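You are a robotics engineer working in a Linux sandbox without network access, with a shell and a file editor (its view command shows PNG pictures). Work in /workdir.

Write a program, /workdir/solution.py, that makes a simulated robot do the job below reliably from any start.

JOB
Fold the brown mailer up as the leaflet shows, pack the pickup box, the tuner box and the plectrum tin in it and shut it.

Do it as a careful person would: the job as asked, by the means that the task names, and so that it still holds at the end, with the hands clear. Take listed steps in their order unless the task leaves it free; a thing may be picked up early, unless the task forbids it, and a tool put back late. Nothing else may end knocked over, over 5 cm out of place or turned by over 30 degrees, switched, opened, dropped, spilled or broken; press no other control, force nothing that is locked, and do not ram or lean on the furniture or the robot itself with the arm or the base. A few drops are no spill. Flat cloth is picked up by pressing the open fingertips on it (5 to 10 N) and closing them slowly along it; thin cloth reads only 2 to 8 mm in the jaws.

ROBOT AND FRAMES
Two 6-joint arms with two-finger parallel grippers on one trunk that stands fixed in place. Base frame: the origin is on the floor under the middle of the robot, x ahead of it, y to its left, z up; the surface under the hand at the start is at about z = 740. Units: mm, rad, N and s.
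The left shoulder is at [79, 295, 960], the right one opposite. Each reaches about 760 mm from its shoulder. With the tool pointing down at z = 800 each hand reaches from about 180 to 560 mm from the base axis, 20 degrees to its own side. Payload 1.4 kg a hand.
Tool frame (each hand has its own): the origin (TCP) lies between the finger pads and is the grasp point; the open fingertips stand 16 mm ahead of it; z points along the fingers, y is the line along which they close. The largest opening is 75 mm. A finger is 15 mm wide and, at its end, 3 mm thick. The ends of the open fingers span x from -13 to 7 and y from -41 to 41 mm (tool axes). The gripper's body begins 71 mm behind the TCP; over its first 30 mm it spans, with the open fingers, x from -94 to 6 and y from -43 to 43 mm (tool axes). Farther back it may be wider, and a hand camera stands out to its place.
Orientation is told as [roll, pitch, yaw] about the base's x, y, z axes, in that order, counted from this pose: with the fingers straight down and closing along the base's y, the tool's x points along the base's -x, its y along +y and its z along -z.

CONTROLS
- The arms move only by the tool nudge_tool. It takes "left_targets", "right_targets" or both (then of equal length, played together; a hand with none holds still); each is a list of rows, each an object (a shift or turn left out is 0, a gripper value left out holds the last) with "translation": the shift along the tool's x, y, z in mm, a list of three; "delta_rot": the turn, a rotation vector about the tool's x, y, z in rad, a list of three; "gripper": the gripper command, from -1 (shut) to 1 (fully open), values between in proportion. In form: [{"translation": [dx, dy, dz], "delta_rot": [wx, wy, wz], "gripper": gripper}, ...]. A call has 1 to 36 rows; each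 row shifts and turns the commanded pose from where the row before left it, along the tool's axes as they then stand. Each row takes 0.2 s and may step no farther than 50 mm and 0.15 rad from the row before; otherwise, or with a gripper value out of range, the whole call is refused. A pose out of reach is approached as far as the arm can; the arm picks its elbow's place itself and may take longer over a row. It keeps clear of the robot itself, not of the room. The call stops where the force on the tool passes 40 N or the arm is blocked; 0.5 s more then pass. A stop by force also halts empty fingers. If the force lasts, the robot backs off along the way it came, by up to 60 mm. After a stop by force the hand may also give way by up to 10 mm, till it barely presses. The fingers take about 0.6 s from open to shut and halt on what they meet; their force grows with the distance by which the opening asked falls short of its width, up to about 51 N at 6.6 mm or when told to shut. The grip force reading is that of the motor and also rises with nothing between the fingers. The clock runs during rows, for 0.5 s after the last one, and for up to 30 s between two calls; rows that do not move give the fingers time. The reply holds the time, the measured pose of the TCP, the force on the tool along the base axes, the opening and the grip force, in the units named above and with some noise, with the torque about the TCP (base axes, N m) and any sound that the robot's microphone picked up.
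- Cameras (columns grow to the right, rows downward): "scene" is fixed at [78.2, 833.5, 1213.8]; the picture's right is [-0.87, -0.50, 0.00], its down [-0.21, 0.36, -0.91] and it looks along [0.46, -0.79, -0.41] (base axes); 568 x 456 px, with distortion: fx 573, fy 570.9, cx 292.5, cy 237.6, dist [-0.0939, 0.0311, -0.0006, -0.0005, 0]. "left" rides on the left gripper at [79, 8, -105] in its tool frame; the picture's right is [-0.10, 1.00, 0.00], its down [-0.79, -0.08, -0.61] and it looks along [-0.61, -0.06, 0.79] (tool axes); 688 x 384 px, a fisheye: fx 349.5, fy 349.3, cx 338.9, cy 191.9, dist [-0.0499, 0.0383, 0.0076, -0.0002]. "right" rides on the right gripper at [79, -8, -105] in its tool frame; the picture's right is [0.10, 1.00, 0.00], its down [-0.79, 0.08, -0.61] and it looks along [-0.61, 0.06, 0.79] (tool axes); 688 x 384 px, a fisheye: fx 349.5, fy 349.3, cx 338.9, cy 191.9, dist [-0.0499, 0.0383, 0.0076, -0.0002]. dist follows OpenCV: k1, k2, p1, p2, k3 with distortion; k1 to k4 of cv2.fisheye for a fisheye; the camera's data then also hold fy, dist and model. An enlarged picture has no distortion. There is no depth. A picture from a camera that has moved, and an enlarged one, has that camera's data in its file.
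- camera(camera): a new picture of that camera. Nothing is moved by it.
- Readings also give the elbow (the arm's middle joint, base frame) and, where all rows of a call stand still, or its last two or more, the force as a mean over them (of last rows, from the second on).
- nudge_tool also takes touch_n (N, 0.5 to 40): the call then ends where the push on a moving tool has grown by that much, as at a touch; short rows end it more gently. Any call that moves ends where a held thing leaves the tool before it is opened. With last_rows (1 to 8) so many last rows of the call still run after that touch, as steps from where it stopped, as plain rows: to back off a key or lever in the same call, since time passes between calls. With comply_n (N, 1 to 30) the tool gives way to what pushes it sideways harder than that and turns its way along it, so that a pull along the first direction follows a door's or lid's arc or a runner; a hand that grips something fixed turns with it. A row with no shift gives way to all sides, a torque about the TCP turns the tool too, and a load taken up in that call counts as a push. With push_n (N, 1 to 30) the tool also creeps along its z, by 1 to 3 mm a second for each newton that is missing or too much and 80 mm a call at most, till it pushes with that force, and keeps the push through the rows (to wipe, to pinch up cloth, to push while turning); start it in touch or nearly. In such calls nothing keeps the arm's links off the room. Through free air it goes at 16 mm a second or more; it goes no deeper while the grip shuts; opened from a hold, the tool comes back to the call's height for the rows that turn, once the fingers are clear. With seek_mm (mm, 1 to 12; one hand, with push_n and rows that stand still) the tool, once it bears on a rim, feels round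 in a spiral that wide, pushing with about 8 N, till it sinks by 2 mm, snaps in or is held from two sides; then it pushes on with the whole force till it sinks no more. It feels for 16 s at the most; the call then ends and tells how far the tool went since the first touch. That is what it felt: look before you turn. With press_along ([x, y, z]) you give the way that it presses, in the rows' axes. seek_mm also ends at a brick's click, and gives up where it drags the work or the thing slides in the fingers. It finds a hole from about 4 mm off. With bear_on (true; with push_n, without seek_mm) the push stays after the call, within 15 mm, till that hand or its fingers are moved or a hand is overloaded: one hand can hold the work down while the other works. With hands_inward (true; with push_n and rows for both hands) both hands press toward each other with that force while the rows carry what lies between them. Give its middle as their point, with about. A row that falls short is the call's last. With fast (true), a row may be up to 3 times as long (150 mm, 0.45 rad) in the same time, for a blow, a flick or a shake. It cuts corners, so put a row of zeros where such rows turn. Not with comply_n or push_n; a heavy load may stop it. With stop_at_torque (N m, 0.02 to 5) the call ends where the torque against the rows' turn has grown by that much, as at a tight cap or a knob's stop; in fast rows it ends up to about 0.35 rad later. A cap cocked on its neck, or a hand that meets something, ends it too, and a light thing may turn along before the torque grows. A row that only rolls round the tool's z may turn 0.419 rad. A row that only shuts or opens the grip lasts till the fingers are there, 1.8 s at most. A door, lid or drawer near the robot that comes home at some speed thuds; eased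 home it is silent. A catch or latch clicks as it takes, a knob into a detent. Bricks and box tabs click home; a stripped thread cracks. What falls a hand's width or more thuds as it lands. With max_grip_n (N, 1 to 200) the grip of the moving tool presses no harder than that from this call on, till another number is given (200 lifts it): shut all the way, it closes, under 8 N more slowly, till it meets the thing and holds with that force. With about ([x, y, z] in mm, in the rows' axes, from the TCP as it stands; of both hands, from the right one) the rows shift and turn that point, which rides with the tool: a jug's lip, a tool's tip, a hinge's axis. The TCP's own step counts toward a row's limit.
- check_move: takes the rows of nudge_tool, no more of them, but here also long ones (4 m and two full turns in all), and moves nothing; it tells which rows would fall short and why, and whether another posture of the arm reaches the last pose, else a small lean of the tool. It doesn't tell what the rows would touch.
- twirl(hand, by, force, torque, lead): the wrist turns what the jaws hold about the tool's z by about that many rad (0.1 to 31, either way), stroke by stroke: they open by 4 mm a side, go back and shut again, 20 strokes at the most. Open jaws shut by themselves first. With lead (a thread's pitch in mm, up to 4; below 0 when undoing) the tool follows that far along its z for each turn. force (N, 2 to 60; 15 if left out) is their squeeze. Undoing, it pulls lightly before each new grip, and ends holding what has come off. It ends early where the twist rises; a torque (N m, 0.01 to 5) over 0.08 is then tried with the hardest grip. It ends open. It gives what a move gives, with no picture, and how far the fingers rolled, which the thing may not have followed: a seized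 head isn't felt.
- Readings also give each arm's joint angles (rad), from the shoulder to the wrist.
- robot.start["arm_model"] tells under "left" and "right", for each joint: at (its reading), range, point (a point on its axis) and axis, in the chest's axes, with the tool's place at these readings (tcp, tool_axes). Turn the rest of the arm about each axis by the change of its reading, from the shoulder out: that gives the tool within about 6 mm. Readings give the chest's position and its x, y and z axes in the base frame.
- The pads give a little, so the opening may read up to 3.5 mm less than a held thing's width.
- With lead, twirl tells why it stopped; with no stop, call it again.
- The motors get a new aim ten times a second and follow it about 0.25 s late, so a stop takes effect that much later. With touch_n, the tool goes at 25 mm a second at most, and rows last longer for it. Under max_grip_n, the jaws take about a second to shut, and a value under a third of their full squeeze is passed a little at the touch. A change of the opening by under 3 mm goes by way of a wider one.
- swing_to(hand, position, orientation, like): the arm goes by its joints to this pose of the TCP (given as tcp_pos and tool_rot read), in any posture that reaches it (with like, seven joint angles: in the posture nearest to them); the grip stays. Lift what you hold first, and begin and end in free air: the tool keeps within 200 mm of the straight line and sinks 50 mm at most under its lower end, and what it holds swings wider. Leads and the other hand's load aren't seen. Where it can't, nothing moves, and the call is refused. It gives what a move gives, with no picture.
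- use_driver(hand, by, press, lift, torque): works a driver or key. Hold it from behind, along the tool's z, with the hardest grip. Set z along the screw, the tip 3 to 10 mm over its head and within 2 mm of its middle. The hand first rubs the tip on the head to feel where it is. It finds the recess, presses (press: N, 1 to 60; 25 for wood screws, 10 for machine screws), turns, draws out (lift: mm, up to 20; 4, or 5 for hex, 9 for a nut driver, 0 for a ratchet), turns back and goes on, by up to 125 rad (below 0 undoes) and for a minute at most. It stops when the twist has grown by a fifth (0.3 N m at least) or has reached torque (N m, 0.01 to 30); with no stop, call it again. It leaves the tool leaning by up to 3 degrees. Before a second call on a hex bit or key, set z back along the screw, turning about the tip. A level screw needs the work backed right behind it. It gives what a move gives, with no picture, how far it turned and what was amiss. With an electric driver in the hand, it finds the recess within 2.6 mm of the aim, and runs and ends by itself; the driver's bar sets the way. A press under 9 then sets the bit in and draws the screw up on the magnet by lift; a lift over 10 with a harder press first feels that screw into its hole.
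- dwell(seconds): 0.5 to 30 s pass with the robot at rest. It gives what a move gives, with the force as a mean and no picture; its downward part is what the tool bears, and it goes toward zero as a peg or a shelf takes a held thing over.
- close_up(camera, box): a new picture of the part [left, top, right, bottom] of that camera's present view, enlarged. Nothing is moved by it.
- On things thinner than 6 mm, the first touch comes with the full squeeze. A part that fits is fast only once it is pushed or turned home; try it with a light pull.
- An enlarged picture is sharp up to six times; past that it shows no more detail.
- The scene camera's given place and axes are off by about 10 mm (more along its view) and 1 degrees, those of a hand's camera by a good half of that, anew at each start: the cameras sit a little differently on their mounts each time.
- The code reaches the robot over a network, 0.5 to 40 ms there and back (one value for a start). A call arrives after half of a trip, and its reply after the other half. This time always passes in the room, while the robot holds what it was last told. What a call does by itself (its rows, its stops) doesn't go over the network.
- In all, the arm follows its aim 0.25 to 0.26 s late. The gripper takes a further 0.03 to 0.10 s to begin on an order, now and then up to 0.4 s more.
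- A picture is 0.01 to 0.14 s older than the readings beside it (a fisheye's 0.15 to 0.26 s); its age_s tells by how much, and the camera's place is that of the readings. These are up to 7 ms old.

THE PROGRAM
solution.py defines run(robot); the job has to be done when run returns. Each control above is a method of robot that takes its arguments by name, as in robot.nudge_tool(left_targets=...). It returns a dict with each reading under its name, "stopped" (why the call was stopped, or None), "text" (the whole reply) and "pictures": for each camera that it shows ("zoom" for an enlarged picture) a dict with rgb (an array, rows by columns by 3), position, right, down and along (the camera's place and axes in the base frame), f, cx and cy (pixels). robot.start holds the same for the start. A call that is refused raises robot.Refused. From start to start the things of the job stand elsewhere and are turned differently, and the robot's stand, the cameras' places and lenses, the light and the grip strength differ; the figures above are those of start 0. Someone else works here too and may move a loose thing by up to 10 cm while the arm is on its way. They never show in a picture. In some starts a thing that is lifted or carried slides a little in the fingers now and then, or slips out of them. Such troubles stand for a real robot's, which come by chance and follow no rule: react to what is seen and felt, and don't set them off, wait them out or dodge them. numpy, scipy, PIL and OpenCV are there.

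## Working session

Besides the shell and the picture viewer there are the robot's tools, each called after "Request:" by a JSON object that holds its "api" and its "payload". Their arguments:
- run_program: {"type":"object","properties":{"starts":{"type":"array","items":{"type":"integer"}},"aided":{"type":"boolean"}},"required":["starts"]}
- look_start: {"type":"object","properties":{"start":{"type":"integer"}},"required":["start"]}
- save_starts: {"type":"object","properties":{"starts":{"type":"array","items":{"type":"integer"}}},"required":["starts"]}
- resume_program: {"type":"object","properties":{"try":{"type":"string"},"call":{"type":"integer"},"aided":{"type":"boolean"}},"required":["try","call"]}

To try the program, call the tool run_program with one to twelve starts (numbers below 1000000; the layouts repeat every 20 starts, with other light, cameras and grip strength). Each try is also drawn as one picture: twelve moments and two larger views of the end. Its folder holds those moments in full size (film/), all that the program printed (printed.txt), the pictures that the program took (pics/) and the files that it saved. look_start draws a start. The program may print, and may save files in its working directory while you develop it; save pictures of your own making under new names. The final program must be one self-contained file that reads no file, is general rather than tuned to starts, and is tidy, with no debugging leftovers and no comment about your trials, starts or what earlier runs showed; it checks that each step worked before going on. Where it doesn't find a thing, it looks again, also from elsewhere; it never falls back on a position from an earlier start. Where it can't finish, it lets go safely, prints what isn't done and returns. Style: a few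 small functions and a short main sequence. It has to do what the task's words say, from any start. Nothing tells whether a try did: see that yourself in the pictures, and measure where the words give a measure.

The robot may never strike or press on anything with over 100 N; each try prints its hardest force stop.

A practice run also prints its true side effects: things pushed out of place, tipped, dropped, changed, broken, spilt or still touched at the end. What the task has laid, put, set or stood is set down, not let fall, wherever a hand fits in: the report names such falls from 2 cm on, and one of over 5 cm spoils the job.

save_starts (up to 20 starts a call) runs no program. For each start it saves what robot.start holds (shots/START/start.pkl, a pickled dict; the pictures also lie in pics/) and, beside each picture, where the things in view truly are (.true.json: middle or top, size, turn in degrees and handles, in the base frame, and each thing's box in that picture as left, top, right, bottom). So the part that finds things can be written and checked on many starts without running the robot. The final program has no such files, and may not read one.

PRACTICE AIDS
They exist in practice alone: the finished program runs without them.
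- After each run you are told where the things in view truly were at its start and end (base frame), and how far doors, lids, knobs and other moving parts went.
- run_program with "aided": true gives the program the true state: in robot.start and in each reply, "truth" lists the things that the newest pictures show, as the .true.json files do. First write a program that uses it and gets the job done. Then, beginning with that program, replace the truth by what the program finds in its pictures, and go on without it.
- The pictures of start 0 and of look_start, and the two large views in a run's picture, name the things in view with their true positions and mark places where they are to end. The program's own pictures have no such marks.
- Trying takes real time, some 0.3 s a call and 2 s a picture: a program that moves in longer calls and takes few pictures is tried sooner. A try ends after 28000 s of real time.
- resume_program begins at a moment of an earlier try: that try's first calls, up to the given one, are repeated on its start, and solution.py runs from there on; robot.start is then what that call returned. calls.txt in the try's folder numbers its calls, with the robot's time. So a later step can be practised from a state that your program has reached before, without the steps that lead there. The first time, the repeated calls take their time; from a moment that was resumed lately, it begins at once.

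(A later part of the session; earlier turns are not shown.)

View /tmp/a.png

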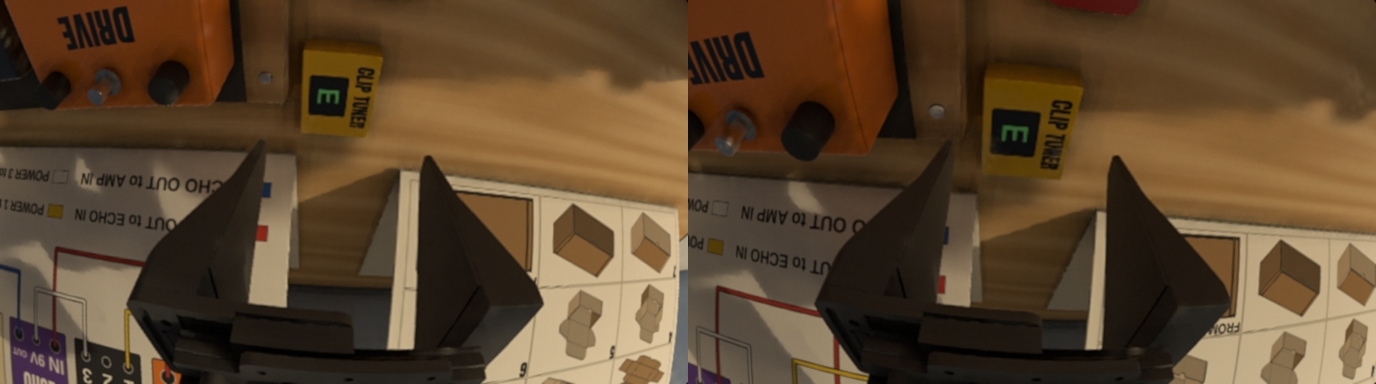

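```bash
cd /workdir && for f in runs/09[567]*/log.txt; do echo -n "${f:6:2}_${f:14:6}"; awk '/^== the (right|left) side 0/{on=1;printf " |"} /^== the (right|left) side [123]/{printf " RETRY"} /^== pack/{on=0} on&&/left the tool/{printf " L"} on&&/^   (low|body|pushed) \[/{n=split($0,a,"tab "); split(a[2],b," "); printf " %s%s,%s/%d/%s", substr($1,1,1),b[1], b[2],b[4],b[6]}' $f; echo; done | grep -v -E '220016|290016|300000' | cut -c1-420
```

```text
95_110012 | L L L l80.5,4.2/4/9.7 L b81.5,3.9/2/9.2 p81.5,0.4/3/9.3 | L L l80.2,4.3/6/9.7 L b81.4,3.8/3/9.0 p81.4,0.5/5/9.7
95_120013 | L L l66.8,7.4/0/23.3 l79.7,4.3/12/9.9 b81.5,3.8/11/9.1 p81.5,1.2/9/9.3 | L l80.6,4.2/6/9.5 L b81.3,3.8/5/9.2 p81.5,0.3/5/9.5
95_130015 | l81.5,2.9/8/8.8 b81.6,1.7/9/9.3 p81.5,0.4/10/9.3 | L L L l81.4,3.9/3/8.9 b81.5,3.8/3/8.9 p81.5,0.4/5/9.3
95_140017 | L L l81.4,2.6/3/9.7 b81.6,1.7/3/9.7 p81.5,0.6/3/9.8 | L l79.2,4.6/10/10.2 b80.5,4.1/2/9.9 p81.5,0.4/1/9.7
95_150018 | l79.0,4.6/9/10.4 L b81.4,3.6/3/9.4 p81.5,0.4/4/9.7 | l79.2,4.5/5/10.4 b80.3,4.1/2/10.0 p81.5,0.5/2/9.4
95_160019 | L l81.2,4.1/6/9.1 b81.5,3.9/5/9.0 p81.5,0.6/7/9.4 | L L L l80.7,4.4/14/9.0 b80.8,4.0/1/10.1 p80.8,0.4/1/10.2
95_170009 | L l80.2,4.3/6/9.7 L b81.5,3.3/2/9.5 p81.5,0.5/3/9.8 | L l80.6,4.1/4/9.4 L b81.2,4.0/2/9.2 p81.5,0.5/3/9.4
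95_180003 | L L l80.7,4.1/2/9.6 L b81.5,3.6/0/9.1 p81.5,0.4/3/9.9 | L l81.5,2.3/5/9.3 b81.4,1.6/4/9.4 p81.5,0.5/5/9.4
95_190006 | L l81.5,3.0/19/8.8 b81.5,1.7/5/9.3 p81.5,0.4/4/9.3 | l80.1,3.0/4/10.0 b81.5,1.7/2/9.5 L p81.2,0.4/5/9.7
95_200010 | L l80.5,4.1/3/9.5 L b81.4,3.9/2/8.9 p81.4,1.2/4/9.5 | L L l79.8,4.3/5/9.8 b81.0,4.0/3/9.3 L p81.4,0.3/4/9.6
95_210008 | L l79.9,4.3/4/9.8 L b81.5,3.8/2/9.3 p81.5,0.4/3/9.4 | L L L l80.2,4.2/3/10.1 b81.0,4.0/1/9.3 L p81.4,0.4/5/10.4
96_210008 | L l79.8,4.3/4/10.2 L b81.5,3.1/2/9.8 p81.5,0.5/3/9.9 | L l77.6,5.0/12/11.0 b80.7,4.1/4/9.5 L p81.5,0.5/6/9.8
96_230015 | L l77.1,3.1/0/12.8 b81.4,2.8/18/9.1 p79.5,3.0/10/10.3 b79.6,3.0/10/10.3 p79.8,3.0/10/10.2 RETRY l81.4,3.0/2/9.7 b81.5,2.7/2/9.6 p81.4,1.4/3/9.9 | L l81.1,4.0/4/9.2 b81.4,3.9/2/9.0 p81.5,0.7/4/9.1
96_240017 | L L l79.8,4.3/4/10.1 L b81.5,3.8/0/9.4 p81.5,0.4/2/9.5 | L l81.4,2.9/6/9.0 b81.5,2.4/6/9.2 p81.5,0.5/6/9.2
96_250018 | l79.5,4.4/5/10.2 b80.9,4.0/2/9.7 L p81.5,0.4/3/9.3 | L l81.4,2.7/7/9.0 b81.5,1.7/8/9.3 L p81.5,0.3/9/9.3
96_260009 | L L l81.4,4.2/14/8.7 b81.2,2.7/0/9.7 p81.5,0.3/23/9.0 | L L l78.8,4.7/10/10.3 b80.8,4.1/4/9.4 L p81.5,0.4/6/9.5
96_270003 | L L l81.5,2.3/3/9.2 b81.4,1.6/3/9.2 p81.6,0.4/3/9.2 | L l81.4,2.7/5/9.1 b81.5,1.7/6/9.5 p81.5,0.5/6/9.5
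96_280010 | L l80.0,4.2/4/9.7 L b81.4,3.4/2/9.3 p81.5,0.4/3/9.5 | l79.8,4.3/5/10.0 L b81.5,3.8/1/9.2 p81.5,0.4/3/9.4
96_320012 | L L l79.9,4.3/5/10.0 b80.9,4.0/2/9.3 L p81.5,0.4/5/9.8 | L l81.6,2.7/5/9.2 b81.4,1.4/6/9.3 p81.5,0.5/6/9.3
96_330014 | l78.8,4.6/8/10.4 b80.8,4.1/3/9.4 L p81.5,0.3/4/9.6 | L l81.5,2.8/7/9.3 b81.5,1.7/9/9.4 p81.5,0.4/8/9.3
96_40007/ | L l79.9,4.3/5/10.1 L b81.2,3.9/1/9.2 p81.5,0.4/3/9.5 | L l81.5,2.7/4/9.1 b81.5,1.9/5/9.2 p81.5,0.5/5/9.2
97_110012 | L L l81.4,2.5/4/9.4 b81.5,1.7/4/9.4 p81.5,0.4/4/9.5 | L l79.5,4.5/9/10.0 L b81.5,3.9/4/9.1 p81.5,0.5/5/9.5
97_160019 | L l81.5,3.0/14/9.2 b79.8,3.0/9/10.2 p80.0,3.0/8/10.1 b80.0,3.0/8/10.1 p80.0,3.0/8/10.1 RETRY L l81.5,3.0/17/9.0 b82.0,2.9/34/9.1 p80.0,3.0/7/10.7 b80.0,3.0/7/10.7 p80.0,3.0/7/10.7 RETRY L l77.5,3.5/0/13.1 l81.3,3.2/0/9.3 b81.5,3.0/1/9.4 p81.2,2.0/2/9.6 b81.2,1.8/2/9.6 p81.1,0.8/3/9.7 | L l80.1,4.2/4/9.6 b81.0,4.0/2/9.5 L p81.5,0.4/4/9.9
97_210008 | L l75.9,3.3/1/13.1 L l81.0,2.5/1/9.6 b81.5,1.6/0/9.5 p81.5,0.3/6/10.4 | L L L l81.4,4.5/45/8.2 b81.4,3.9/13/9.0 p78.3,3.0/15/10.8 b78.6,3.0/14/10.4 p78.9,3.0/13/10.4 RETRY l81.4,4.0/25/8.7 b81.4,3.5/0/9.6 p81.5,0.5/2/9.7
97_250018 | l79.5,4.4/5/10.3 b80.5,4.1/2/9.2 L p81.5,0.4/3/9.3 | L l81.5,2.8/4/9.1 b81.5,1.7/5/9.2 p81.5,0.5/5/9.5
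97_270003 | L l79.8,4.3/5/10.1 L b81.5,4.0/27/9.0 p81.4,0.4/1/10.0 | l79.1,4.5/5/10.2 L b80.7,4.0/1/9.7 p81.5,0.5/1/9.7
97_298009 | L l78.9,4.7/11/10.4 L b81.4,3.9/2/9.2 p81.5,0.4/5/9.5 | l79.4,3.0/4/10.3 b79.5,3.0/4/10.2 p79.8,3.0/4/10.2 b79.9,3.0/4/10.2 p79.9,2.9/4/10.5 RETRY L L L l81.4,2.4/3/9.5 b81.5,1.7/3/9.6 L p81.5,0.3/6/9.9
97_341013 | L L l81.4,4.3/53/8.5 L L L b81.5,3.9/3/9.4 p81.5,0.7/5/9.6 | L L L l79.7,4.3/4/10.1 b80.5,4.1/2/9.7 p81.5,0.3/3/10.0
97_352015 | l79.9,3.0/9/10.1 L b81.5,2.8/27/8.7 p79.9,3.0/7/10.2 b79.8,3.0/6/10.2 p79.9,3.0/6/10.2 RETRY L l81.5,3.0/8/8.9 b81.6,1.8/8/9.3 p81.5,0.4/8/9.3 | l78.8,4.6/7/10.5 L L b80.5,4.1/2/10.2 p81.5,0.5/2/9.6
97_363017 | L L l80.2,4.2/4/9.7 L b81.4,3.6/0/9.4 p81.5,0.3/2/9.7 | l78.9,4.6/8/10.4 L b81.4,3.9/3/9.2 p81.5,0.5/4/9.4
97_374002 | l79.8,3.0/5/10.1 b81.4,1.5/2/9.9 p81.5,0.3/3/10.1 | L l81.4,2.6/4/9.5 b81.6,2.3/5/9.6 p81.5,0.5/5/9.6
97_40007/ | L l79.6,4.3/5/10.2 b80.7,4.1/2/9.7 p81.5,0.4/2/9.8 | L l80.4,4.1/2/9.8 L b81.4,3.5/0/9.3 p81.5,0.4/1/9.7
97_800014 | L l80.5,4.1/3/9.5 L b81.3,3.9/1/9.2 p81.5,0.4/3/9.5 | l79.5,4.4/6/10.0 b81.0,4.0/2/9.6 L p81.5,0.3/6/10.3
```

```bash
cd /workdir && ls dev src 2>/dev/null | head -80 && cat src/h_handling.py
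```

```text
dev:
__pycache__
benches.pkl
br.sh
clear.py
devlib.py
dry.py
e1.py
e10.py
e11.py
e12.py
e13.py
e14.py
e15.py
e16.py
e17.py
e18.py
e19.py
e2.py
e20.py
e21.py
e22.py
e23.py
e24.py
e25.py
e26.py
e27.py
e28.py
e29.py
e3.py
e30.py
e31.py
e4.py
e5.py
e6.py
e7.py
e8.py
e9.py
ed.py
fake.py
final.py
kin.py
last.sh
lay.pkl
lay.py
lib0.py
load.py
looks.py
m.py
mk.sh
off.py
pics.py
py
rec.py
recal.py
sheet.py
src_092
src_094
src_096
t.py
t1.py
t2.py
t3.py
t4.py
t5.py
t6.py
t7.py
t8.py
u1.py
vis.py

src:
a_geometry.py
b_arms.py
c_model.py
c_views.py
d_blank.py
d_mailer.py
e_fold.py
f_things.py


# ---------------------------------------------------------------- moving the things

WORK_X = 382


class Bench:
    """What is known of the table: the room on it, the things' frames, and the mailer's frame and angles."""

    def __init__(self, rig, box):
        self.box, self.angles, self.things, self.hold = box, dict.fromkeys(PANELS, 0), {}, None
        views = []
        for x, y, ahead in ((300, 120, -8), (420, 120, 15), (420, 230, 15), (330, 230, 0)):
            rig.move({side: [(frame(leaning(side, 0, ahead), (x, side * y, 965)), 75)] for side in NAME})
            views += [rig.look(side) for side in NAME]
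        for name in THINGS:
            share, T = max((sight_thing(view, name) for view in views), key=lambda sight: sight[0])
            self.things[name] = T if share > .55 else search_thing(rig, name, 0)
        self.room = Room(views, box, self.things)
        self.lane = self.room.lane()
        self.station = on_table(WORK_X, self.lane, 0)

    def look(self, rig, *sides, aims=()):
        """Find the mailer's place and angles anew with the given hands, or both; from elsewhere if need be."""
        sides = sides or NAME
        for back, out, up, inward in ((85, 170, 170, 30), (85, 135, 215, 20), (45, 215, 195, 38)):
            place = np.maximum(self.box[:3, 3] + (-back, 0, up), (285, -np.inf, 0))
            ahead = 4 + min(0, self.box[0, 3] - back - 285) / 4
            rig.move({side: [tool(place + (0, side * out, 0), leaning(side, inward, ahead)), 75] for side in sides}, free=True, rest=1)
            seen = sight_mailer(rig, [rig.look(side) for side in sides], self.box, self.angles, dict(aims))
            if seen:
                self.box, self.angles = seen
                return
        raise Failed('the mailer is not to be seen')

    def confirm(self, rig, side):
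        """Look with the free hand whether the mailer is still where the other hand has gone for it."""
        before = self.box
        self.look(rig, side)
        if np.greater(gap(before, self.box), (25, .2)).any():
            raise Failed('the mailer is no longer where it was')

    def crowding(self, name, points):
        """How deep points of a hand would be in what stands around a thing."""
        height = np.clip(2 * (15 - self.room.at(points)), -100, 120)
        for other, T in self.things.items():
            if other != name:
                height = np.maximum(height, 30 - 3 * outside(T, THINGS[other], points))
        if self.angles['back'] > 45:
            height = np.maximum(height, 250 - 10 * outside(self.box @ frame(p=(10, 0, 0)), (140, 270), points))
        return np.clip(height + TABLE - points[:, 2], 0, 40).max()


def drag(rig, bench, side, target):
    """Slide the mailer to a place by the panel that a hand holds."""
    for pulls_left in (3, 2, 1, 0):
        bench.look(rig, -side)
        if rig[side].width < 1:
            raise Failed('the card has left the fingers')
        if not pulls_left or np.less(gap(bench.box, target), (9, .06)).all():
            return
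        carry(rig, side, [blend(bench.box, target, share) @ inverse(bench.box) for share in (.25, .5, .75, 1)], step=12, tag='dragged')
        bench.box = target


def flatter_wing(bench):
    """The side at which the lid is better gripped; the left, if both will do."""
    return LEFT if bench.angles['left wing'] < max(45, bench.angles['right wing']) else RIGHT


def restation(rig, bench, aside=0, slack=(22, .17)):
    """Bring a mailer that has strayed back to its station, or so far to the left of it, by its raised lid."""
    side, target = flatter_wing(bench), bench.station @ frame(p=(0, aside, 0))
    if np.greater(gap(bench.box, target), slack).any():
        hold_lid(rig, side, bench.box, bench.angles)
        drag(rig, bench, side, target)
        rig.go(side, 44, backed(rig[side].goal, 105), step=25)
        bench.look(rig)


def give_room(rig, bench, name):
    """Have the mailer at its station, or farther off where its wing would keep a hand from a thing."""
    u, v, _ = apply(inverse(bench.station), bench.things[name][:3, 3])
    restation(rig, bench, -np.sign(v) * np.clip(np.interp(u, (115, 260), (205, 160)) - abs(v), 0, 90))


def search_thing(rig, name, lane):
    """Look for a thing from one place after another."""
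    for x, y, ahead in ((330, 240, 0), (420, 250, 15), (300, 240, -10), (330, 330, 0), (430, 330, 20)):
        rig.move({side: [(frame(leaning(side, 5, ahead), (x, lane + side * y, 965)), 75)] for side in NAME})
        share, T = max((sight_thing(rig.look(side), name) for side in NAME), key=lambda sight: sight[0])
        if share > .55:
            return T
    raise Failed(f'the {name} is not to be seen')


def spun(T, degrees):
    return T @ frame(turn((0, 0, 1), degrees))


class Grasp:
    """A hold on a thing: across its width, or after an odd number of quarter turns its length, with the fingers slanting."""

    def __init__(self, name, side, quarters, askew, slant):
        self.name, self.side, self.quarters, self.askew, self.slant = name, side, quarters, askew, slant
        self.width = THINGS[name][1 - quarters % 2]
        self.opening = min(75, self.width + 22 + abs(askew) / 2)
        self.packs = quarters % 2 == 0 and 10 < slant < 35
        R = leaning(side, 0, slant)
        self.hold = frame(R, (*-(R @ (-5, 0, 10))[:2], 3.5 - (R @ lowest_tip(R, 0))[2]))

    def pose(self, T, askew=0):
        return spun(T, 90 * self.quarters + askew) @ self.hold

    def cost(self, bench, T, askew=0):
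        pose = self.pose(T, askew)
        return (bench.crowding(self.name, apply(pose, np.vstack(hand_shape(self.opening)))) + abs(self.slant - 12) / 8 + abs(askew) / 3
                + 3 * pose[0, 0] + 2 * (self.quarters % 2) + 8 * (self.side * (T[1, 3] - bench.box[1, 3]) < 0))

    def is_kept(self, rig):
        return rig[self.side].opening == 0 and abs(rig[self.side].width - self.width) < 7

    def in_reach(self, rig, T, askew=0):
        pose = self.pose(T, askew)
        return rig[self.side].reaches(backed(pose, 90), frame(p=(0, 0, 35)) @ pose, frame(p=(6, 0, 0)) @ pose)


def grasps(rig, bench, name, penalty):
    """The holds on a thing that are in reach, best first."""
    T = bench.things[name]
    holds = [Grasp(name, side, quarters, askew, slant) for side in NAME for quarters in range(4) for askew in (0, -18, 18)
             for slant in (0, 12, 22, 32, 42) if THINGS[name][1 - quarters % 2] + abs(askew) < 66]
    holds.sort(key=lambda hold: hold.cost(bench, T, hold.askew) + penalty * (not hold.packs))
    return (hold for hold in holds if hold.in_reach(rig, T, hold.askew))


def keep_out(bench, wing=None):
    """Distance of each cell from where the mailer and the hands will come low over the table."""
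    work, outline = bench.station, [(u, v, 0) for u, v in mirrored(OUTLINE)]
    zones = [apply(work, corners((length, 2 * v, 0))[[0, 2, 6, 4]] + (u, 0, 0)) for u, length, v in ((-15, 100, 290), (5, 220, 190), (75, 350, 160))]
    if wing:
        zones += [apply(blend(bench.box, flat_station(bench), share), outline) for share in np.linspace(0, 1, 6)]
        zones += [apply(bench.box, corners((90, 100, 0))[[0, 2, 6, 4]] + (195, wing * 130, 0))]
        zones += [apply(work, corners((190, 458, 0))[[0, 2, 6, 4]] - (40, 0, 0))]
    mask = np.ones(Room.CELLS.shape[:2], 'u1')
    for zone in zones:
        cv2.fillPoly(mask, [np.round((zone - Room.CELLS[0, 0])[:, 1::-1] / 5).astype('i4')], 0)
    return 5 * (distance_transform_edt(mask) - distance_transform_edt(1 - mask))


def flat_station(bench):
    """Where the blank is laid square to the robot: no nearer to the leaflet than need be."""
    return on_table(np.clip(bench.box[0, 3], 300, 345), bench.lane, 0)


def footprint(name, T):
    size = THINGS[name]
    return apply(T, grid(np.linspace(-.5, .5, 5) * size[0], np.linspace(-.5, .5, 3) * size[1], 0).reshape(-1, 3))


def free_spot(rig, bench, hold, spare):
    """A place out of the way at which a held thing can be put down, and later be taken for packing."""
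    name, here = hold.name, bench.things[hold.name]

    def merit(T):
        points = footprint(name, T)
        gaps = [outside(other, THINGS[key], points).min() - 14 for key, other in bench.things.items() if key != name]
        margin = min(bench.room.at(points).min() - 20, bench.room.at(points, spare).min(), *gaps)
        return min(margin, 20) - np.linalg.norm(T[:2, 3] - here[:2, 3]) / 50 - 3 * abs(T[1, 0])

    spots = [on_table(x, bench.lane + hold.side * v, yaw) for x in range(290, 640, 10) for v in range(150, 420, 10) for yaw in (0, 45, 90, 135)]
    spots = [spun(T, half) for T in sorted(spots, key=merit, reverse=True)[:250] for half in (0, 180)]
    behind_camera = vec((160, -25, -100), (160, 25, -100))
    spots.sort(key=lambda T: hold.cost(bench, T) / 2 + bench.crowding(name, apply(hold.pose(T), behind_camera)) / 4 - merit(T))
    for T in spots:
        if hold.in_reach(rig, T) and any(Grasp(name, hold.side, q, 0, slant).in_reach(rig, T) for q in (0, 2) for slant in (12, 25)):
            return T
    raise Failed(f'there is no room to put the {name} aside')


def beside(bench, side, R=None):
    """A pose beside the mailer, at which a hand may turn freely."""
    return frame(leaning(side) if R is None else R, (335, bench.lane + side * 260, TABLE + 135))


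def still_there(rig, bench, side, name):
    """Look at a thing from nearby and note its place; False if that is not where it was."""
    before = bench.things[name]
    share, T = sight_thing(rig.look(side), name)
    note('   sight', name, share * 100., flat_place(T) if share else '', truthing(name))
    if share < .55:
        T = search_thing(rig, name, bench.lane)
    T = bench.things[name] = min((T, spun(T, 180)), key=lambda T: gap(T, before)[1])
    return share >= .55 and np.less(gap(T, before), (12, .2)).all()


def pick(rig, bench, name, penalty):
    """Take a thing up; gives the hold. One that will not do for packing counts as worse by the penalty."""
    for looks in (2, 2, 2, 1, 1, 0):
        if bench.angles['back'] > 45:
            give_room(rig, bench, name)
        hold = next(grasps(rig, bench, name, penalty), None)
        if hold is None:
            raise Failed(f'the {name} is out of reach')
        side, pose = hold.side, hold.pose(bench.things[name], hold.askew)
        note('pick', name, side, hold.quarters, hold.askew, hold.slant, hold.cost(bench, bench.things[name], hold.askew))
        rig.move({side: [(beside(bench, side), hold.opening), beside(bench, side, pose[:3, :3])], -side: [parked(-side)]})
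        for count, distance in enumerate((90, 45)):
            rig.go(side, backed(hold.pose(bench.things[name], hold.askew), distance), free=True)
            if count < looks and not still_there(rig, bench, side, name):
                break
        else:
            T = bench.things[name]
            rig.go(side, hold.pose(T, hold.askew), step=10)
            rig.go(side, 0, rest=2, tag='grasped')
            hold.hold[::2, 3] = (inverse(spun(T, 90 * hold.quarters + hold.askew)) @ rig[side].pose)[::2, 3]
            if hold.is_kept(rig):
                bench.hold = hold
                carry(rig, side, [frame(p=(0, 0, 38))], step=15, tag='lifted')
                if hold.is_kept(rig):
                    return hold
        rig.go(side, hold.opening, backed(pose, 90), beside(bench, side, pose[:3, :3]))
    raise Failed(f'the {name} could not be taken up')


def lower(rig, hold, pose):
    """Lower a held thing till it bears; False if something is in the way."""
    rig.go(hold.side, pose, 3 * DOWN, step=6, tag='set')
    return rig[hold.side].pose[2, 3] < pose[2, 3] + 7


def release(rig, hold):
    rig.go(hold.side, FREE, hold.width + 9, rest=2)
    rig.go(hold.side, backed(rig[hold.side].goal, 30), step=10, tag='left')


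def put_aside(rig, bench, hold, spare):
    side, lift = hold.side, frame(p=(0, 0, 38))
    for _ in range(4):
        spot = free_spot(rig, bench, hold, spare)
        pose = hold.pose(spot)
        halfway = on_table(*np.mean([flat_place(T @ inverse(hold.hold)) for T in (rig[side].goal, pose)], 0)) @ hold.hold
        rig.go(side, lift @ halfway, lift @ pose, step=25, free=True, tag='aside')
        if not hold.is_kept(rig) or lower(rig, hold, pose):
            break
        rig.go(side, (lift @ pose, FREE), step=15)
        spare = np.minimum(spare, outside(spot, THINGS[hold.name], Room.CELLS) - 25)
    release(rig, hold)
    bench.things[hold.name] = spot
    rig.go(side, (backed(pose, 90), 75))
    still_there(rig, bench, side, hold.name)
    rig.go(side, beside(bench, side, pose[:3, :3]), beside(bench, side))


def put_in(rig, bench, hold, level):
    """Bring a thing into the mailer from the front and set it down at a level; True if it is then seen there."""
    def at(u, v, w, ahead):
        R = turn((0, 1, 0), -ahead) @ turn((0, 0, 1), -90 * side)
        return bench.box @ tool(vec(u, side * v, w), R, vec(0, 0, THINGS[hold.name][2] / 2)) @ hold.hold

    side, here = hold.side, rig[hold.side].goal
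    way = [beside(bench, side), at(-35, 190, 110, 15), at(-25, 70, 105, 20), at(0, 0, 95, 20)]
    rig.go(side, backed(here, 50), beside(bench, side, here[:3, :3]), *way, step=30, free=True, tag='over')
    bench.confirm(rig, -side)
    if hold.is_kept(rig):
        rig.go(side, at(10, 0, max(50, level + 25), 16), step=10, free=True, tag='in')
        lower(rig, hold, at(13, 0, level + 10, 12))
        release(rig, hold)
        rig.go(side, at(8, 0, level + 55, 16), step=15)
    rig.go(side, way[-1], (at(-20, 10, 125, 20), 75), step=25)
    share, T = sight_thing(rig.look(side), hold.name, level)
    note('   packed', hold.name, share * 100., flat_place(inverse(bench.box) @ T) if share else '', truthing(hold.name))
    rig.go(side, *way[-2::-1])
    return share > .3 and outside(bench.box, (70, 110), T[:3, 3]) == 0
```

```bash
cd /workdir && cat src/g_lid.py && cat src/y_main.py && cat dev/dry.py
```

```text
# ---------------------------------------------------------------- the lid

LEAN = 84
LID = Crease(BACK.at(LEAN, 67.8, behind=0), (1, 0, 0))


def flap_crease(lid, lean=LEAN):
    return Crease(BACK.at(lean, 67.8, behind=0) + 99.6 * LID.along(lid), LID.along(lid), LID.along(lid + 90))


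def wing_crease(side):
    return Crease(LID.at(LEAN, 50, side * 77.1, 0), (0, side, 0), LID.along(LEAN + 90))


SLANT = 65


def lid_hand(rig, side, box, angle=LEAN):
    """A hand that comes at the lid's edge from the side, one finger in front of the lid and one behind."""
    return Hand(rig, side, box, turn((0, 1, 0), 90 - angle) @ leaning(side, SLANT, 0, (0, 1, 0)))


def hold_lid(rig, side, box, angles):
    """Grip the lid's edge over a wing, wherever it leans, and stand it nearly upright unless it hangs forward."""
    lid, lean = Crease(BACK.at(angles['back'], 67.8, behind=0), (1, 0, 0)), angles['back'] + angles['lid']
    grip_edge(lid_hand(rig, side, box, max(lean, LEAN)), lid.at(lean, 46, side * 68, -25 * sin(angles[NAME[side] + ' wing'])), 70, 100)
    lean = lean if lean > 100 else LEAN
    rig.go(side, lid_hand(rig, side, box, lean).at(LID.at(lean, 46, side * 68, 0)), step=15, tag='stood')


def hold_rim(rig, side, box):
    """Press the box down by a side wall's top edge, which lies between the fingertips; gives the way out again."""
    hand = Hand(rig, side, box, leaning(side, 60))
    hand.point = vec(-2, np.sign(hand.R[2, 1]) * 6, 16)
    way = [(*hand.at((0, side * 135, 110)), 12), hand.at((0, side * 95, 77))]
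    hand.go(*way, step=30, free=True)
    hand.go(hand.at((0, side * 79.5, 75)), hand.at((0, side * 80, 69)), box[:3, :3] @ (0, -3 * side, -22), step=6, tag='hold')
    hand.go((), push_n=20, bear_on=True, press_along=(-rig[side].pose[2, :3]).tolist(), tag='bear')
    return side, way[::-1]


def crease_flap(rig, side, box, angles):
    """Grip the flap and break in the lid's crease and its own. A lid that hangs forward is first bent back."""
    def place(lid, angle):
        return flap_crease(lid).at(angle, 24, side * 46, 0)

    start, bend = np.clip(angles['back'] + angles['lid'], 80, 150), np.clip(angles['flap'], 0, 60)
    grip_edge(lid_hand(rig, side, box, min(start + bend, 148)), place(start, bend), distance=105 if start < 105 else 75)
    first = ((110, 45, -1), (80, 50, -3), (66, 66, -4), (62, 110, -4)) if start > 122 else ((84, max(bend, 25), -2), (84, 55, -2))
    for lid, angle, force in (*first, (76, 96, -3), (100, 60, 1), (115, 45, 2), (126, 38, 3), (118, 42, 0), (109, 44, 0)):
        rig.go(side, lid_hand(rig, side, box, lid + angle).at(place(lid, angle), LID.force(lid, force)), step=15, tag=f'c{lid}')
    rig.go(side, 44, backed(rig[side].goal, 75), step=25, tag='let go')


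def fingertip(hand, opening, front=True):
    """The end of the pad of the finger that is nearer to the robot, or of the other one."""
    return vec(0, np.sign(hand.R[0, 1]) * (-1 if front else 1) * opening / 2, 16)


def wing_grip(rig, side, box, angle, opening, force=0, behind=3, reach=38):
    """The waypoint with the front fingertip on a wing's outer face."""
    wing, hand = wing_crease(side), lid_hand(rig, side, box)
    hand.point = fingertip(hand, opening)
    return *hand.at(wing.at(angle, reach, 0, behind), wing.force(angle, force)), opening


def fold_wing(rig, side, box, angles):
    """Break in a wing's crease, push the wing round with one finger, then squeeze it toward the lid with both."""
    bend = angles[NAME[side] + ' wing']
    if bend < 45:
        grip_edge(lid_hand(rig, side, box), wing_crease(side).at(0, 20, behind=max(0, -30 * sin(bend))), distance=82)
        carry(rig, side, [wing_crease(side).turned(box, angle) for angle in (15, 30, 45, 60, 45, 32)], step=15, tag='bent')
        rig.go(side, 44, backed(rig[side].goal, 65), step=25, tag='let go')
    rig.go(side, wing_grip(rig, side, box, 0, 40, behind=15, reach=90), wing_grip(rig, side, box, 0, 40, behind=12), step=30, free=True, tag='behind')
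    rig.go(side, *[wing_grip(rig, side, box, angle, opening, 1.2 * (angle < 130), 6 if angle < 60 else 2)
                   for angle, opening in ((40, 45), (70, 55), (100, 52), (120, 42), (140, 31), (160, 17))], step=10, tag='round')
    rig.go(side, (*wing_grip(rig, side, box, 175, 7)[:2], 0), step=5, rest=2, tag='squeezed')
    note('   N', rig.reply[NAME[side] + '_grasp_force'])


def leave_wings(rig, box):
    rig.move({side: [wing_grip(rig, side, box, angle, opening) for angle, opening in ((140, 33), (110, 50), (80, 55))]
              + [wing_grip(rig, side, box, 80, 55, behind=60)] for side in NAME}, step=15, tag='off')


def tuck_flap(rig, side, box):
    """Lead the flap round with the front finger, take lid and flap down between both, and push the lid on with the rear one.

    Creases differ in stiffness, so each stage makes up for most of the way by which the card has put the soft arm off its aim.
    """
    hand = Hand(rig, side, box, None)

    def at(place, ahead, opening, force, front=True):
        hand.R = leaning(side, 32, ahead, (0, 1, 0))
        hand.point = fingertip(hand, opening, front)
        return *hand.at(place, force), opening

    def on_flap(lid, angle, ahead, opening, onward, down=0, reach=44, behind=2):
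        flap = flap_crease(lid, 91)
        return at(flap.at(angle, reach, 0, behind), ahead, opening, flap.force(angle, onward) + down * DOWN)

    def on_lid(lid, reach, ahead, opening, force, behind=2):
        return at(LID.at(lid, reach, 0, behind), ahead, opening, LID.force(lid, force), False)

    above = on_flap(100, 47, 0, 74, 0, 0, 47, 20)
    hand.go((frame(p=box[:3, 1] * side * 110) @ above[0], 74), above, step=30, free=True, tag='above')
    astray = np.zeros(3)
    for stage in ((114, 54, 0, 74, .7), (127, 70, 0, 64, 1.1), (131, 82, 2, 64, 1.6), (132, 95, 5, 60, 2.3), (132, 108, 9, 55, 2.8),
                  (134, 117, 13, 55, 3), (140, 119, 18, 51, 2.5, 1.5), (147, 119, 24, 51, 2, 2.5), (155, 119, 29, 52, 2, 2.5)):
        pose, *rest = on_flap(*stage)
        hand.go((frame(p=-.7 * astray) @ pose, *rest), step=6, tag=f'v{stage[0]},{stage[1]}')
        astray = np.clip((rig[side].pose - rig[side].goal)[:3, 3], -8, 8)
    hand.go(on_lid(160, 54, 15, 66, 4), step=6, tag='off flap')
    hand.go(on_lid(168, 55, 3, 74, 4), on_lid(180, 58, 0, 74, 6), step=8, tag='pressed')
    hand.go(on_lid(180, 58, 0, 74, 0, 100), step=15, tag='off')


# ---------------------------------------------------------------- the job

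def draw_back(rig):
    """Let go and take both hands out of the work, along their fingers."""
    for side, arm in rig.arms.items():
        arm.relax()
        parted = arm.width > 1
        for way in (arm.width + 14 * parted, backed(arm.goal, 30), 75 * parted, frame(p=(0, 0, 30)) @ backed(arm.goal, 80)):
            with suppress(Failed):
                rig.go(side, way, step=15)


def recover(rig, bench):
    """After trouble, put down a thing that is still held, and draw back."""
    hold = bench and bench.hold
    if hold and hold.is_kept(rig):
        with suppress(Failed):
            here = rig[hold.side].goal
            rig.go(hold.side, frame(p=(0, 0, max(0, TABLE + 120 - here[2, 3]))) @ here, beside(bench, hold.side), step=15)
            put_aside(rig, bench, hold, keep_out(bench))
    draw_back(rig)


def attempt(rig, bench, job, step, aims, done):
    """Take a step till a look shows that it has worked."""
    for count in range(S.get('tries', 4)):
        note('==', job, count, rig.reply['time_s']); S['job'] = job
        try:
            step()
            bench.look(rig, aims=aims)
        except Failed as trouble:
            note('TROUBLE', str(trouble)[:150]); shot(rig, 'trouble', (0, 0, 70), 190)
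            print(f'Trouble with {job}: {trouble}')
            recover(rig, bench)
            bench.look(rig, aims=aims)
        if done(bench.angles):
            return
    raise Failed('it does not come out as it should')


def in_the_way(rig, bench):
    """The things that lie where the work will be, the worst first, and the map of that."""
    spare = keep_out(bench, pry_side(rig, bench.box))
    margins = {name: bench.room.at(footprint(name, T), spare).min() for name, T in bench.things.items()}
    return sorted((name for name in margins if margins[name] < 3), key=margins.get), spare


def make_room(rig, bench):
    names, spare = in_the_way(rig, bench)
    for name in names:
        put_aside(rig, bench, pick(rig, bench, name, 0), spare)


def pinch_wing(rig, bench, side):
    """Take hold of a wing of the flat blank, prying it up unless it already stands off the table."""
    ahead = wing_slant(rig, side, bench.box)
    if bench.angles[NAME[side] + ' wing'] > 18:
        grip_edge(Hand(rig, side, bench.box, leaning(side, 45, ahead)), (177, side * 104, 28), 52, 70)
    else:
        holder = hold_down(rig, -side, frame(p=apply(bench.box, (150, -side * 50, 0))), (0, 0), 18, 10, opening=20, force=22)
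        bench.confirm(rig, side)
        pinch_panel(rig, side, bench.box, 177, 77.1, 58.4, 35, ahead)
        let_up(rig, holder)


def raise_back(rig, bench):
    side = pry_side(rig, bench.box)
    if bench.angles['back'] < 18:
        pinch_wing(rig, bench, side)
        drag(rig, bench, side, flat_station(bench))
        start_walls(rig, side, bench.box)
        drag(rig, bench, side, bench.station)
        rig.go(side, 56, backed(rig[side].goal, 55), step=15)
        bench.look(rig, aims={'back': 35, 'front': 14})
    if bench.angles['back'] >= 18:
        holder = hold_down(rig, -side, bench.box, (-31, 0), inward=20, ahead=min(44, 44 - (381 - bench.box[0, 3]) / 3), force=18)
        bench.confirm(rig, side)
        fold_back(rig, side, bench.box, bench.angles)
        let_up(rig, holder)


def raise_front(rig, bench):
    restation(rig, bench)
    holder = hold_down(rig, LEFT, bench.box, (29, 8), inward=40, force=22, brace=vec(-3, 0, 0), entry=0)
    bench.confirm(rig, RIGHT)
    fold_front(rig, RIGHT, bench.box)
    let_up(rig, holder)


def turn_ears(rig, bench, side):
    """The fingers that hold the floor down are open, which keeps the front and the back wall from leaning in."""
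    restation(rig, bench)
    holder = hold_down(rig, -side, bench.box, (0, -side * 34), inward=30, opening=56, entry=4)
    bench.confirm(rig, side)
    for name, wall in (('front', FRONT), ('back', BACK)):
        if bench.angles[f'{NAME[side]} {name} ear'] <= 68:
            fold_ear(rig, side, bench.box, wall, bench.angles[name])
    stand_by(rig, side, bench.box)
    let_up(rig, holder)


def raise_side(rig, bench, side):
    restation(rig, bench)
    holder = hold_wall(rig, -side, bench.box, bench.angles)
    bench.confirm(rig, side)
    flatten_wing(rig, side, bench.box, bench.angles)
    bench.look(rig, side)
    fold_side(rig, side, bench.box, bench.angles)
    stand_by(rig, side, bench.box)
    let_up(rig, holder)


def pack(rig, bench, name):
    hold = pick(rig, bench, name, 20)
    if not hold.packs or gap(bench.box, bench.station)[0] > 30:
        put_aside(rig, bench, hold, keep_out(bench))
        hold = pick(rig, bench, name, 100)
    if hold.packs and put_in(rig, bench, hold, CARD + sum(size[2] for key, size in THINGS.items() if key not in bench.things)):
        del bench.things[name]


def fold_wings(rig, bench):
    """While one wing is flat, a hand holds the lid there; the last wing is folded against the hand that keeps the first."""
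    last = flatter_wing(bench)
    flat = bench.angles[NAME[last] + ' wing'] < 45
    if flat:
        restation(rig, bench)
        hold_lid(rig, last, bench.box, bench.angles)
        bench.confirm(rig, -last)
    fold_wing(rig, -last, bench.box, bench.angles)
    if flat:
        rig.go(last, 40, backed(rig[last].goal, 95), step=25, free=True)
    bench.look(rig, last)
    fold_wing(rig, last, bench.box, bench.angles)
    set_crease(rig)
    leave_wings(rig, bench.box)


def shut(rig, bench):
    cramped = apply(bench.box, (0, -90, 0))[0] < WORK_X - 14
    restation(rig, bench, slack=(9, .06) if cramped else (35, .25))
    holder = hold_rim(rig, LEFT, bench.box)
    bench.confirm(rig, RIGHT)
    crease_flap(rig, RIGHT, bench.box, bench.angles)
    bench.look(rig, RIGHT, aims={'lid': 8, 'flap': 47})
    tuck_flap(rig, RIGHT, bench.box)
    let_up(rig, holder)
    rig.go(RIGHT, bench.box @ tool(vec(-60, -60, 225), leaning(RIGHT, 35, 10, (0, 1, 0))))


def press_home(rig, bench):
    let_up(rig, hold_down(rig, RIGHT, bench.box @ frame(p=(0, 0, 66)), (-33, 0), force=12, brace=vec(-3, 0, 0)))


def steps(rig, bench):
    """The job's steps: what each is, how it is taken, the angles that it aims at and how to tell that it has worked."""
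    yield 'making room', lambda: make_room(rig, bench), {}, lambda a: not in_the_way(rig, bench)[0]
    yield 'the back wall', lambda: raise_back(rig, bench), {'back': 85}, lambda a: a['back'] > 70
    yield 'the front wall', lambda: raise_front(rig, bench), {'front': 82}, lambda a: a['front'] > 70
    for side, name in NAME.items():
        ears = {name + ' front ear': 94, name + ' back ear': 86}
        yield f'the {name} ears', lambda: turn_ears(rig, bench, side), ears, lambda a: min(map(a.get, ears)) > 68
    for side, name in reversed(NAME.items()):
        wall, clicks = {f'{name} {part}': 90 for part in ('outer', 'top', 'inner')}, rig.clicks
        yield f'the {name} side', lambda: raise_side(rig, bench, side), wall, lambda a: rig.clicks > clicks and a[name + ' outer'] > 78
    for thing in THINGS:
        yield f'packing the {thing}', lambda: pack(rig, bench, thing), {}, lambda a: thing not in bench.things
    wings = {'left wing': 104, 'right wing': 104}
    yield "the lid's wings", lambda: fold_wings(rig, bench), wings, lambda a: min(map(a.get, wings)) > 86
    home = {'lid': 91, 'flap': 87}
    yield 'shutting the lid', lambda: shut(rig, bench), home, lambda a: a['back'] + a['lid'] > 165
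    yield 'pressing the lid home', lambda: press_home(rig, bench), home, lambda a: a['back'] + a['lid'] > 175


def run(robot):
    rig, bench, job = Rig(robot), None, 'finding the mailer and the things'
    try:
        bench = Bench(rig, calibrate(rig))
        for job, *step in steps(rig, bench):
            attempt(rig, bench, job, *step)
    except Failed as trouble:
        recover(rig, bench)
        print(f'Not done: {job} and all that comes after it ({trouble}).')
    else:
        print('The mailer is folded, packed and shut.')
"""dry.py [starts]: whole job with perfect arms and scripted outcomes; prints reach misses"""
import sys,pickle,os,numpy as np,glob
d='/tmp/fk'+''.join(sys.argv[1:2]); os.makedirs(d,exist_ok=True); os.chdir(d)
def one(n):
    G={}; exec(compile(open('/workdir/solution.py').read(),'solution.py','exec'),G); S=G['S']; S['fake']=1
    st=pickle.load(open(f"/workdir/shots/{n}/start.pkl",'rb')); D=pickle.load(open('/workdir/dev/benches.pkl','rb'))[n]
    class Fake:
        Refused=ValueError
        def __init__(s): s.arms={sd:G['Arm'](sd,st) for sd in(1,-1)}; s.t=0; s.start={**st,**s.reply()}
        def reply(s):
            r={'stopped':None,'text':'','time_s':float(s.t)}
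            for a in s.arms.values():
                T=a.chain(a.joints)[0]; n=a.name; q=np.zeros(7); q[a.JOINTS]=a.joints
                r.update({n+'_tcp_pos':T[:3,3],n+'_tool_rot':G['Rotation'].from_matrix(T[:3,:3]*[-1,1,-1]).as_euler('xyz'),n+'_joint angles':q,n+'_grip_width':a.width,n+'_ft_force':[0,0,0],n+'_grasp_force':0})
            return r
        def dwell(s,seconds): s.t+=seconds; return s.reply()
        def nudge_tool(s,**k):
            for a in s.arms.values():
                for row in k.get(a.name+'_targets',[]):
                    t,w=np.array(row['translation']),np.array(row.get('delta_rot',[0,0,0]))
                    assert np.linalg.norm(t)<=50 and np.linalg.norm(w)<=.15,row
                    a.joints=a.solve(a.chain(a.joints)[0]@G['offset'](np.r_[t,w]),a.joints)[0]
                    if "gripper" in row: a.width=max(2,(row["gripper"]+1)*37.5)
            s.t+=.5+.2*max(len(v) for q,v in k.items() if 'targets' in q); return s.reply()
    rig=S['rig']=G['Rig'](G['Spy'](Fake()))
    for h in(1,-1): rig[h].errors=D['errors'][h]; rig[h].card=(0,0)
    C=pickle.load(open('/workdir/dev/benches.pkl','rb'))[n]; B=G['Bench']; b=B.__new__(B); b.things=C['things']; b.hold=None; b.box=S['box']=D['box']; b.angles=dict.fromkeys(G['PANELS'],0)
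    b.room=G['Room'].__new__(G['Room']); b.room.room=C['room']; b.lane=b.room.lane(); b.station=G['on_table'](G['WORK_X'],b.lane,0)
    A=dict(b.angles); N=G['NAME']; LV={}
    def wrap(f,g):
        o=G[f]
        def w(*a,**k): r=o(*a,**k); A.update(g(*a)); return r
        G[f]=w
    wrap('start_walls',lambda *a:{'back':38,'front':13,'left wing':24,'right wing':24}); wrap('fold_back',lambda *a:{'back':83}); wrap('fold_front',lambda *a:{'front':83})
    wrap('fold_ear',lambda r,s,bx,w,*a:{f"{N[s]} {'front' if w is G['FRONT'] else 'back'} ear":82,'front':66,'back':69,'lid':-12,**({'right wing':-2} if os.environ.get('FLAT') else {})}); wrap('flatten_wing',lambda r,s,*a:{N[s]+' wing':9,'back':85})
    wrap('fold_side',lambda r,s,*a:setattr(r,'clicks',r.clicks+1) or {N[s]+' outer':90,N[s]+' inner':90,N[s]+' top':88}); wrap('fold_wing',lambda r,s,*a:{N[s]+' wing':100}); wrap('crease_flap',lambda *a:{'flap':42,'lid':20}); wrap('tuck_flap',lambda *a:{'lid':93,'flap':88})
    G['sight_mailer']=lambda rig,v,box,ang,aims:(S.__setitem__('box',box),(box,dict(A)))[1]; G['Rig'].look=lambda s,side:None; G['truthing']=lambda n:''; G['mark']=lambda *a:0
    G['sight_thing']=lambda v,name,level=0:(1.,b.box if level else b.things[name]); G['Grasp'].is_kept=lambda *a:True
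    try:
        for s in G['steps'](rig,b):
            if os.environ.get('MOVE') and s[0].startswith('packing'):
                u,v,yaw=eval(os.environ['MOVE']); k=s[0][12:]; b.things[k]=G['on_table'](G['WORK_X']+u,b.lane+v*(1 if 'pickup' in k else -1),yaw*(-1 if 'pickup' in k else 1))
            G['attempt'](rig,b,*s)
    finally:
        L=open('log.txt').read().split('\n'); out=[]; job=''
        for i,l in enumerate(L):
            if l.startswith('=='): job=l[3:20]
            if l.startswith('['): tag=l.split()[0].split(']')[1]
            if 'FAR' in l:
                import re; m=float(re.search(r'\] ([\d.]+) \[',l)[1])
                if m>4: out.append(f"{job.rsplit(' ',2)[0]}/{tag if L[i-1][0]=='[' else '?'}:{l.split()[2][0]}{m:.0f}")
            if 'TROUBLE' in l: out.append(l[:50])
            if os.environ.get('PICK') and ']aside' in l: out.append(' '.join(w for w in l.split()[1:] if w[1]==':'))
            if (os.environ.get('MOVE') or os.environ.get('PICK')) and l.startswith('pick '): out.append(' '.join(l.split()[3:]))
        print(n,'lane',b.lane,'t',round(rig.reply['time_s']),'calls',rig.robot.n,'; '.join(out),flush=True)
for n in map(int,sys.argv[1:] or '0 1 2 3 5 7 9 11 12 13 14 17'.split()): one(n)
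```

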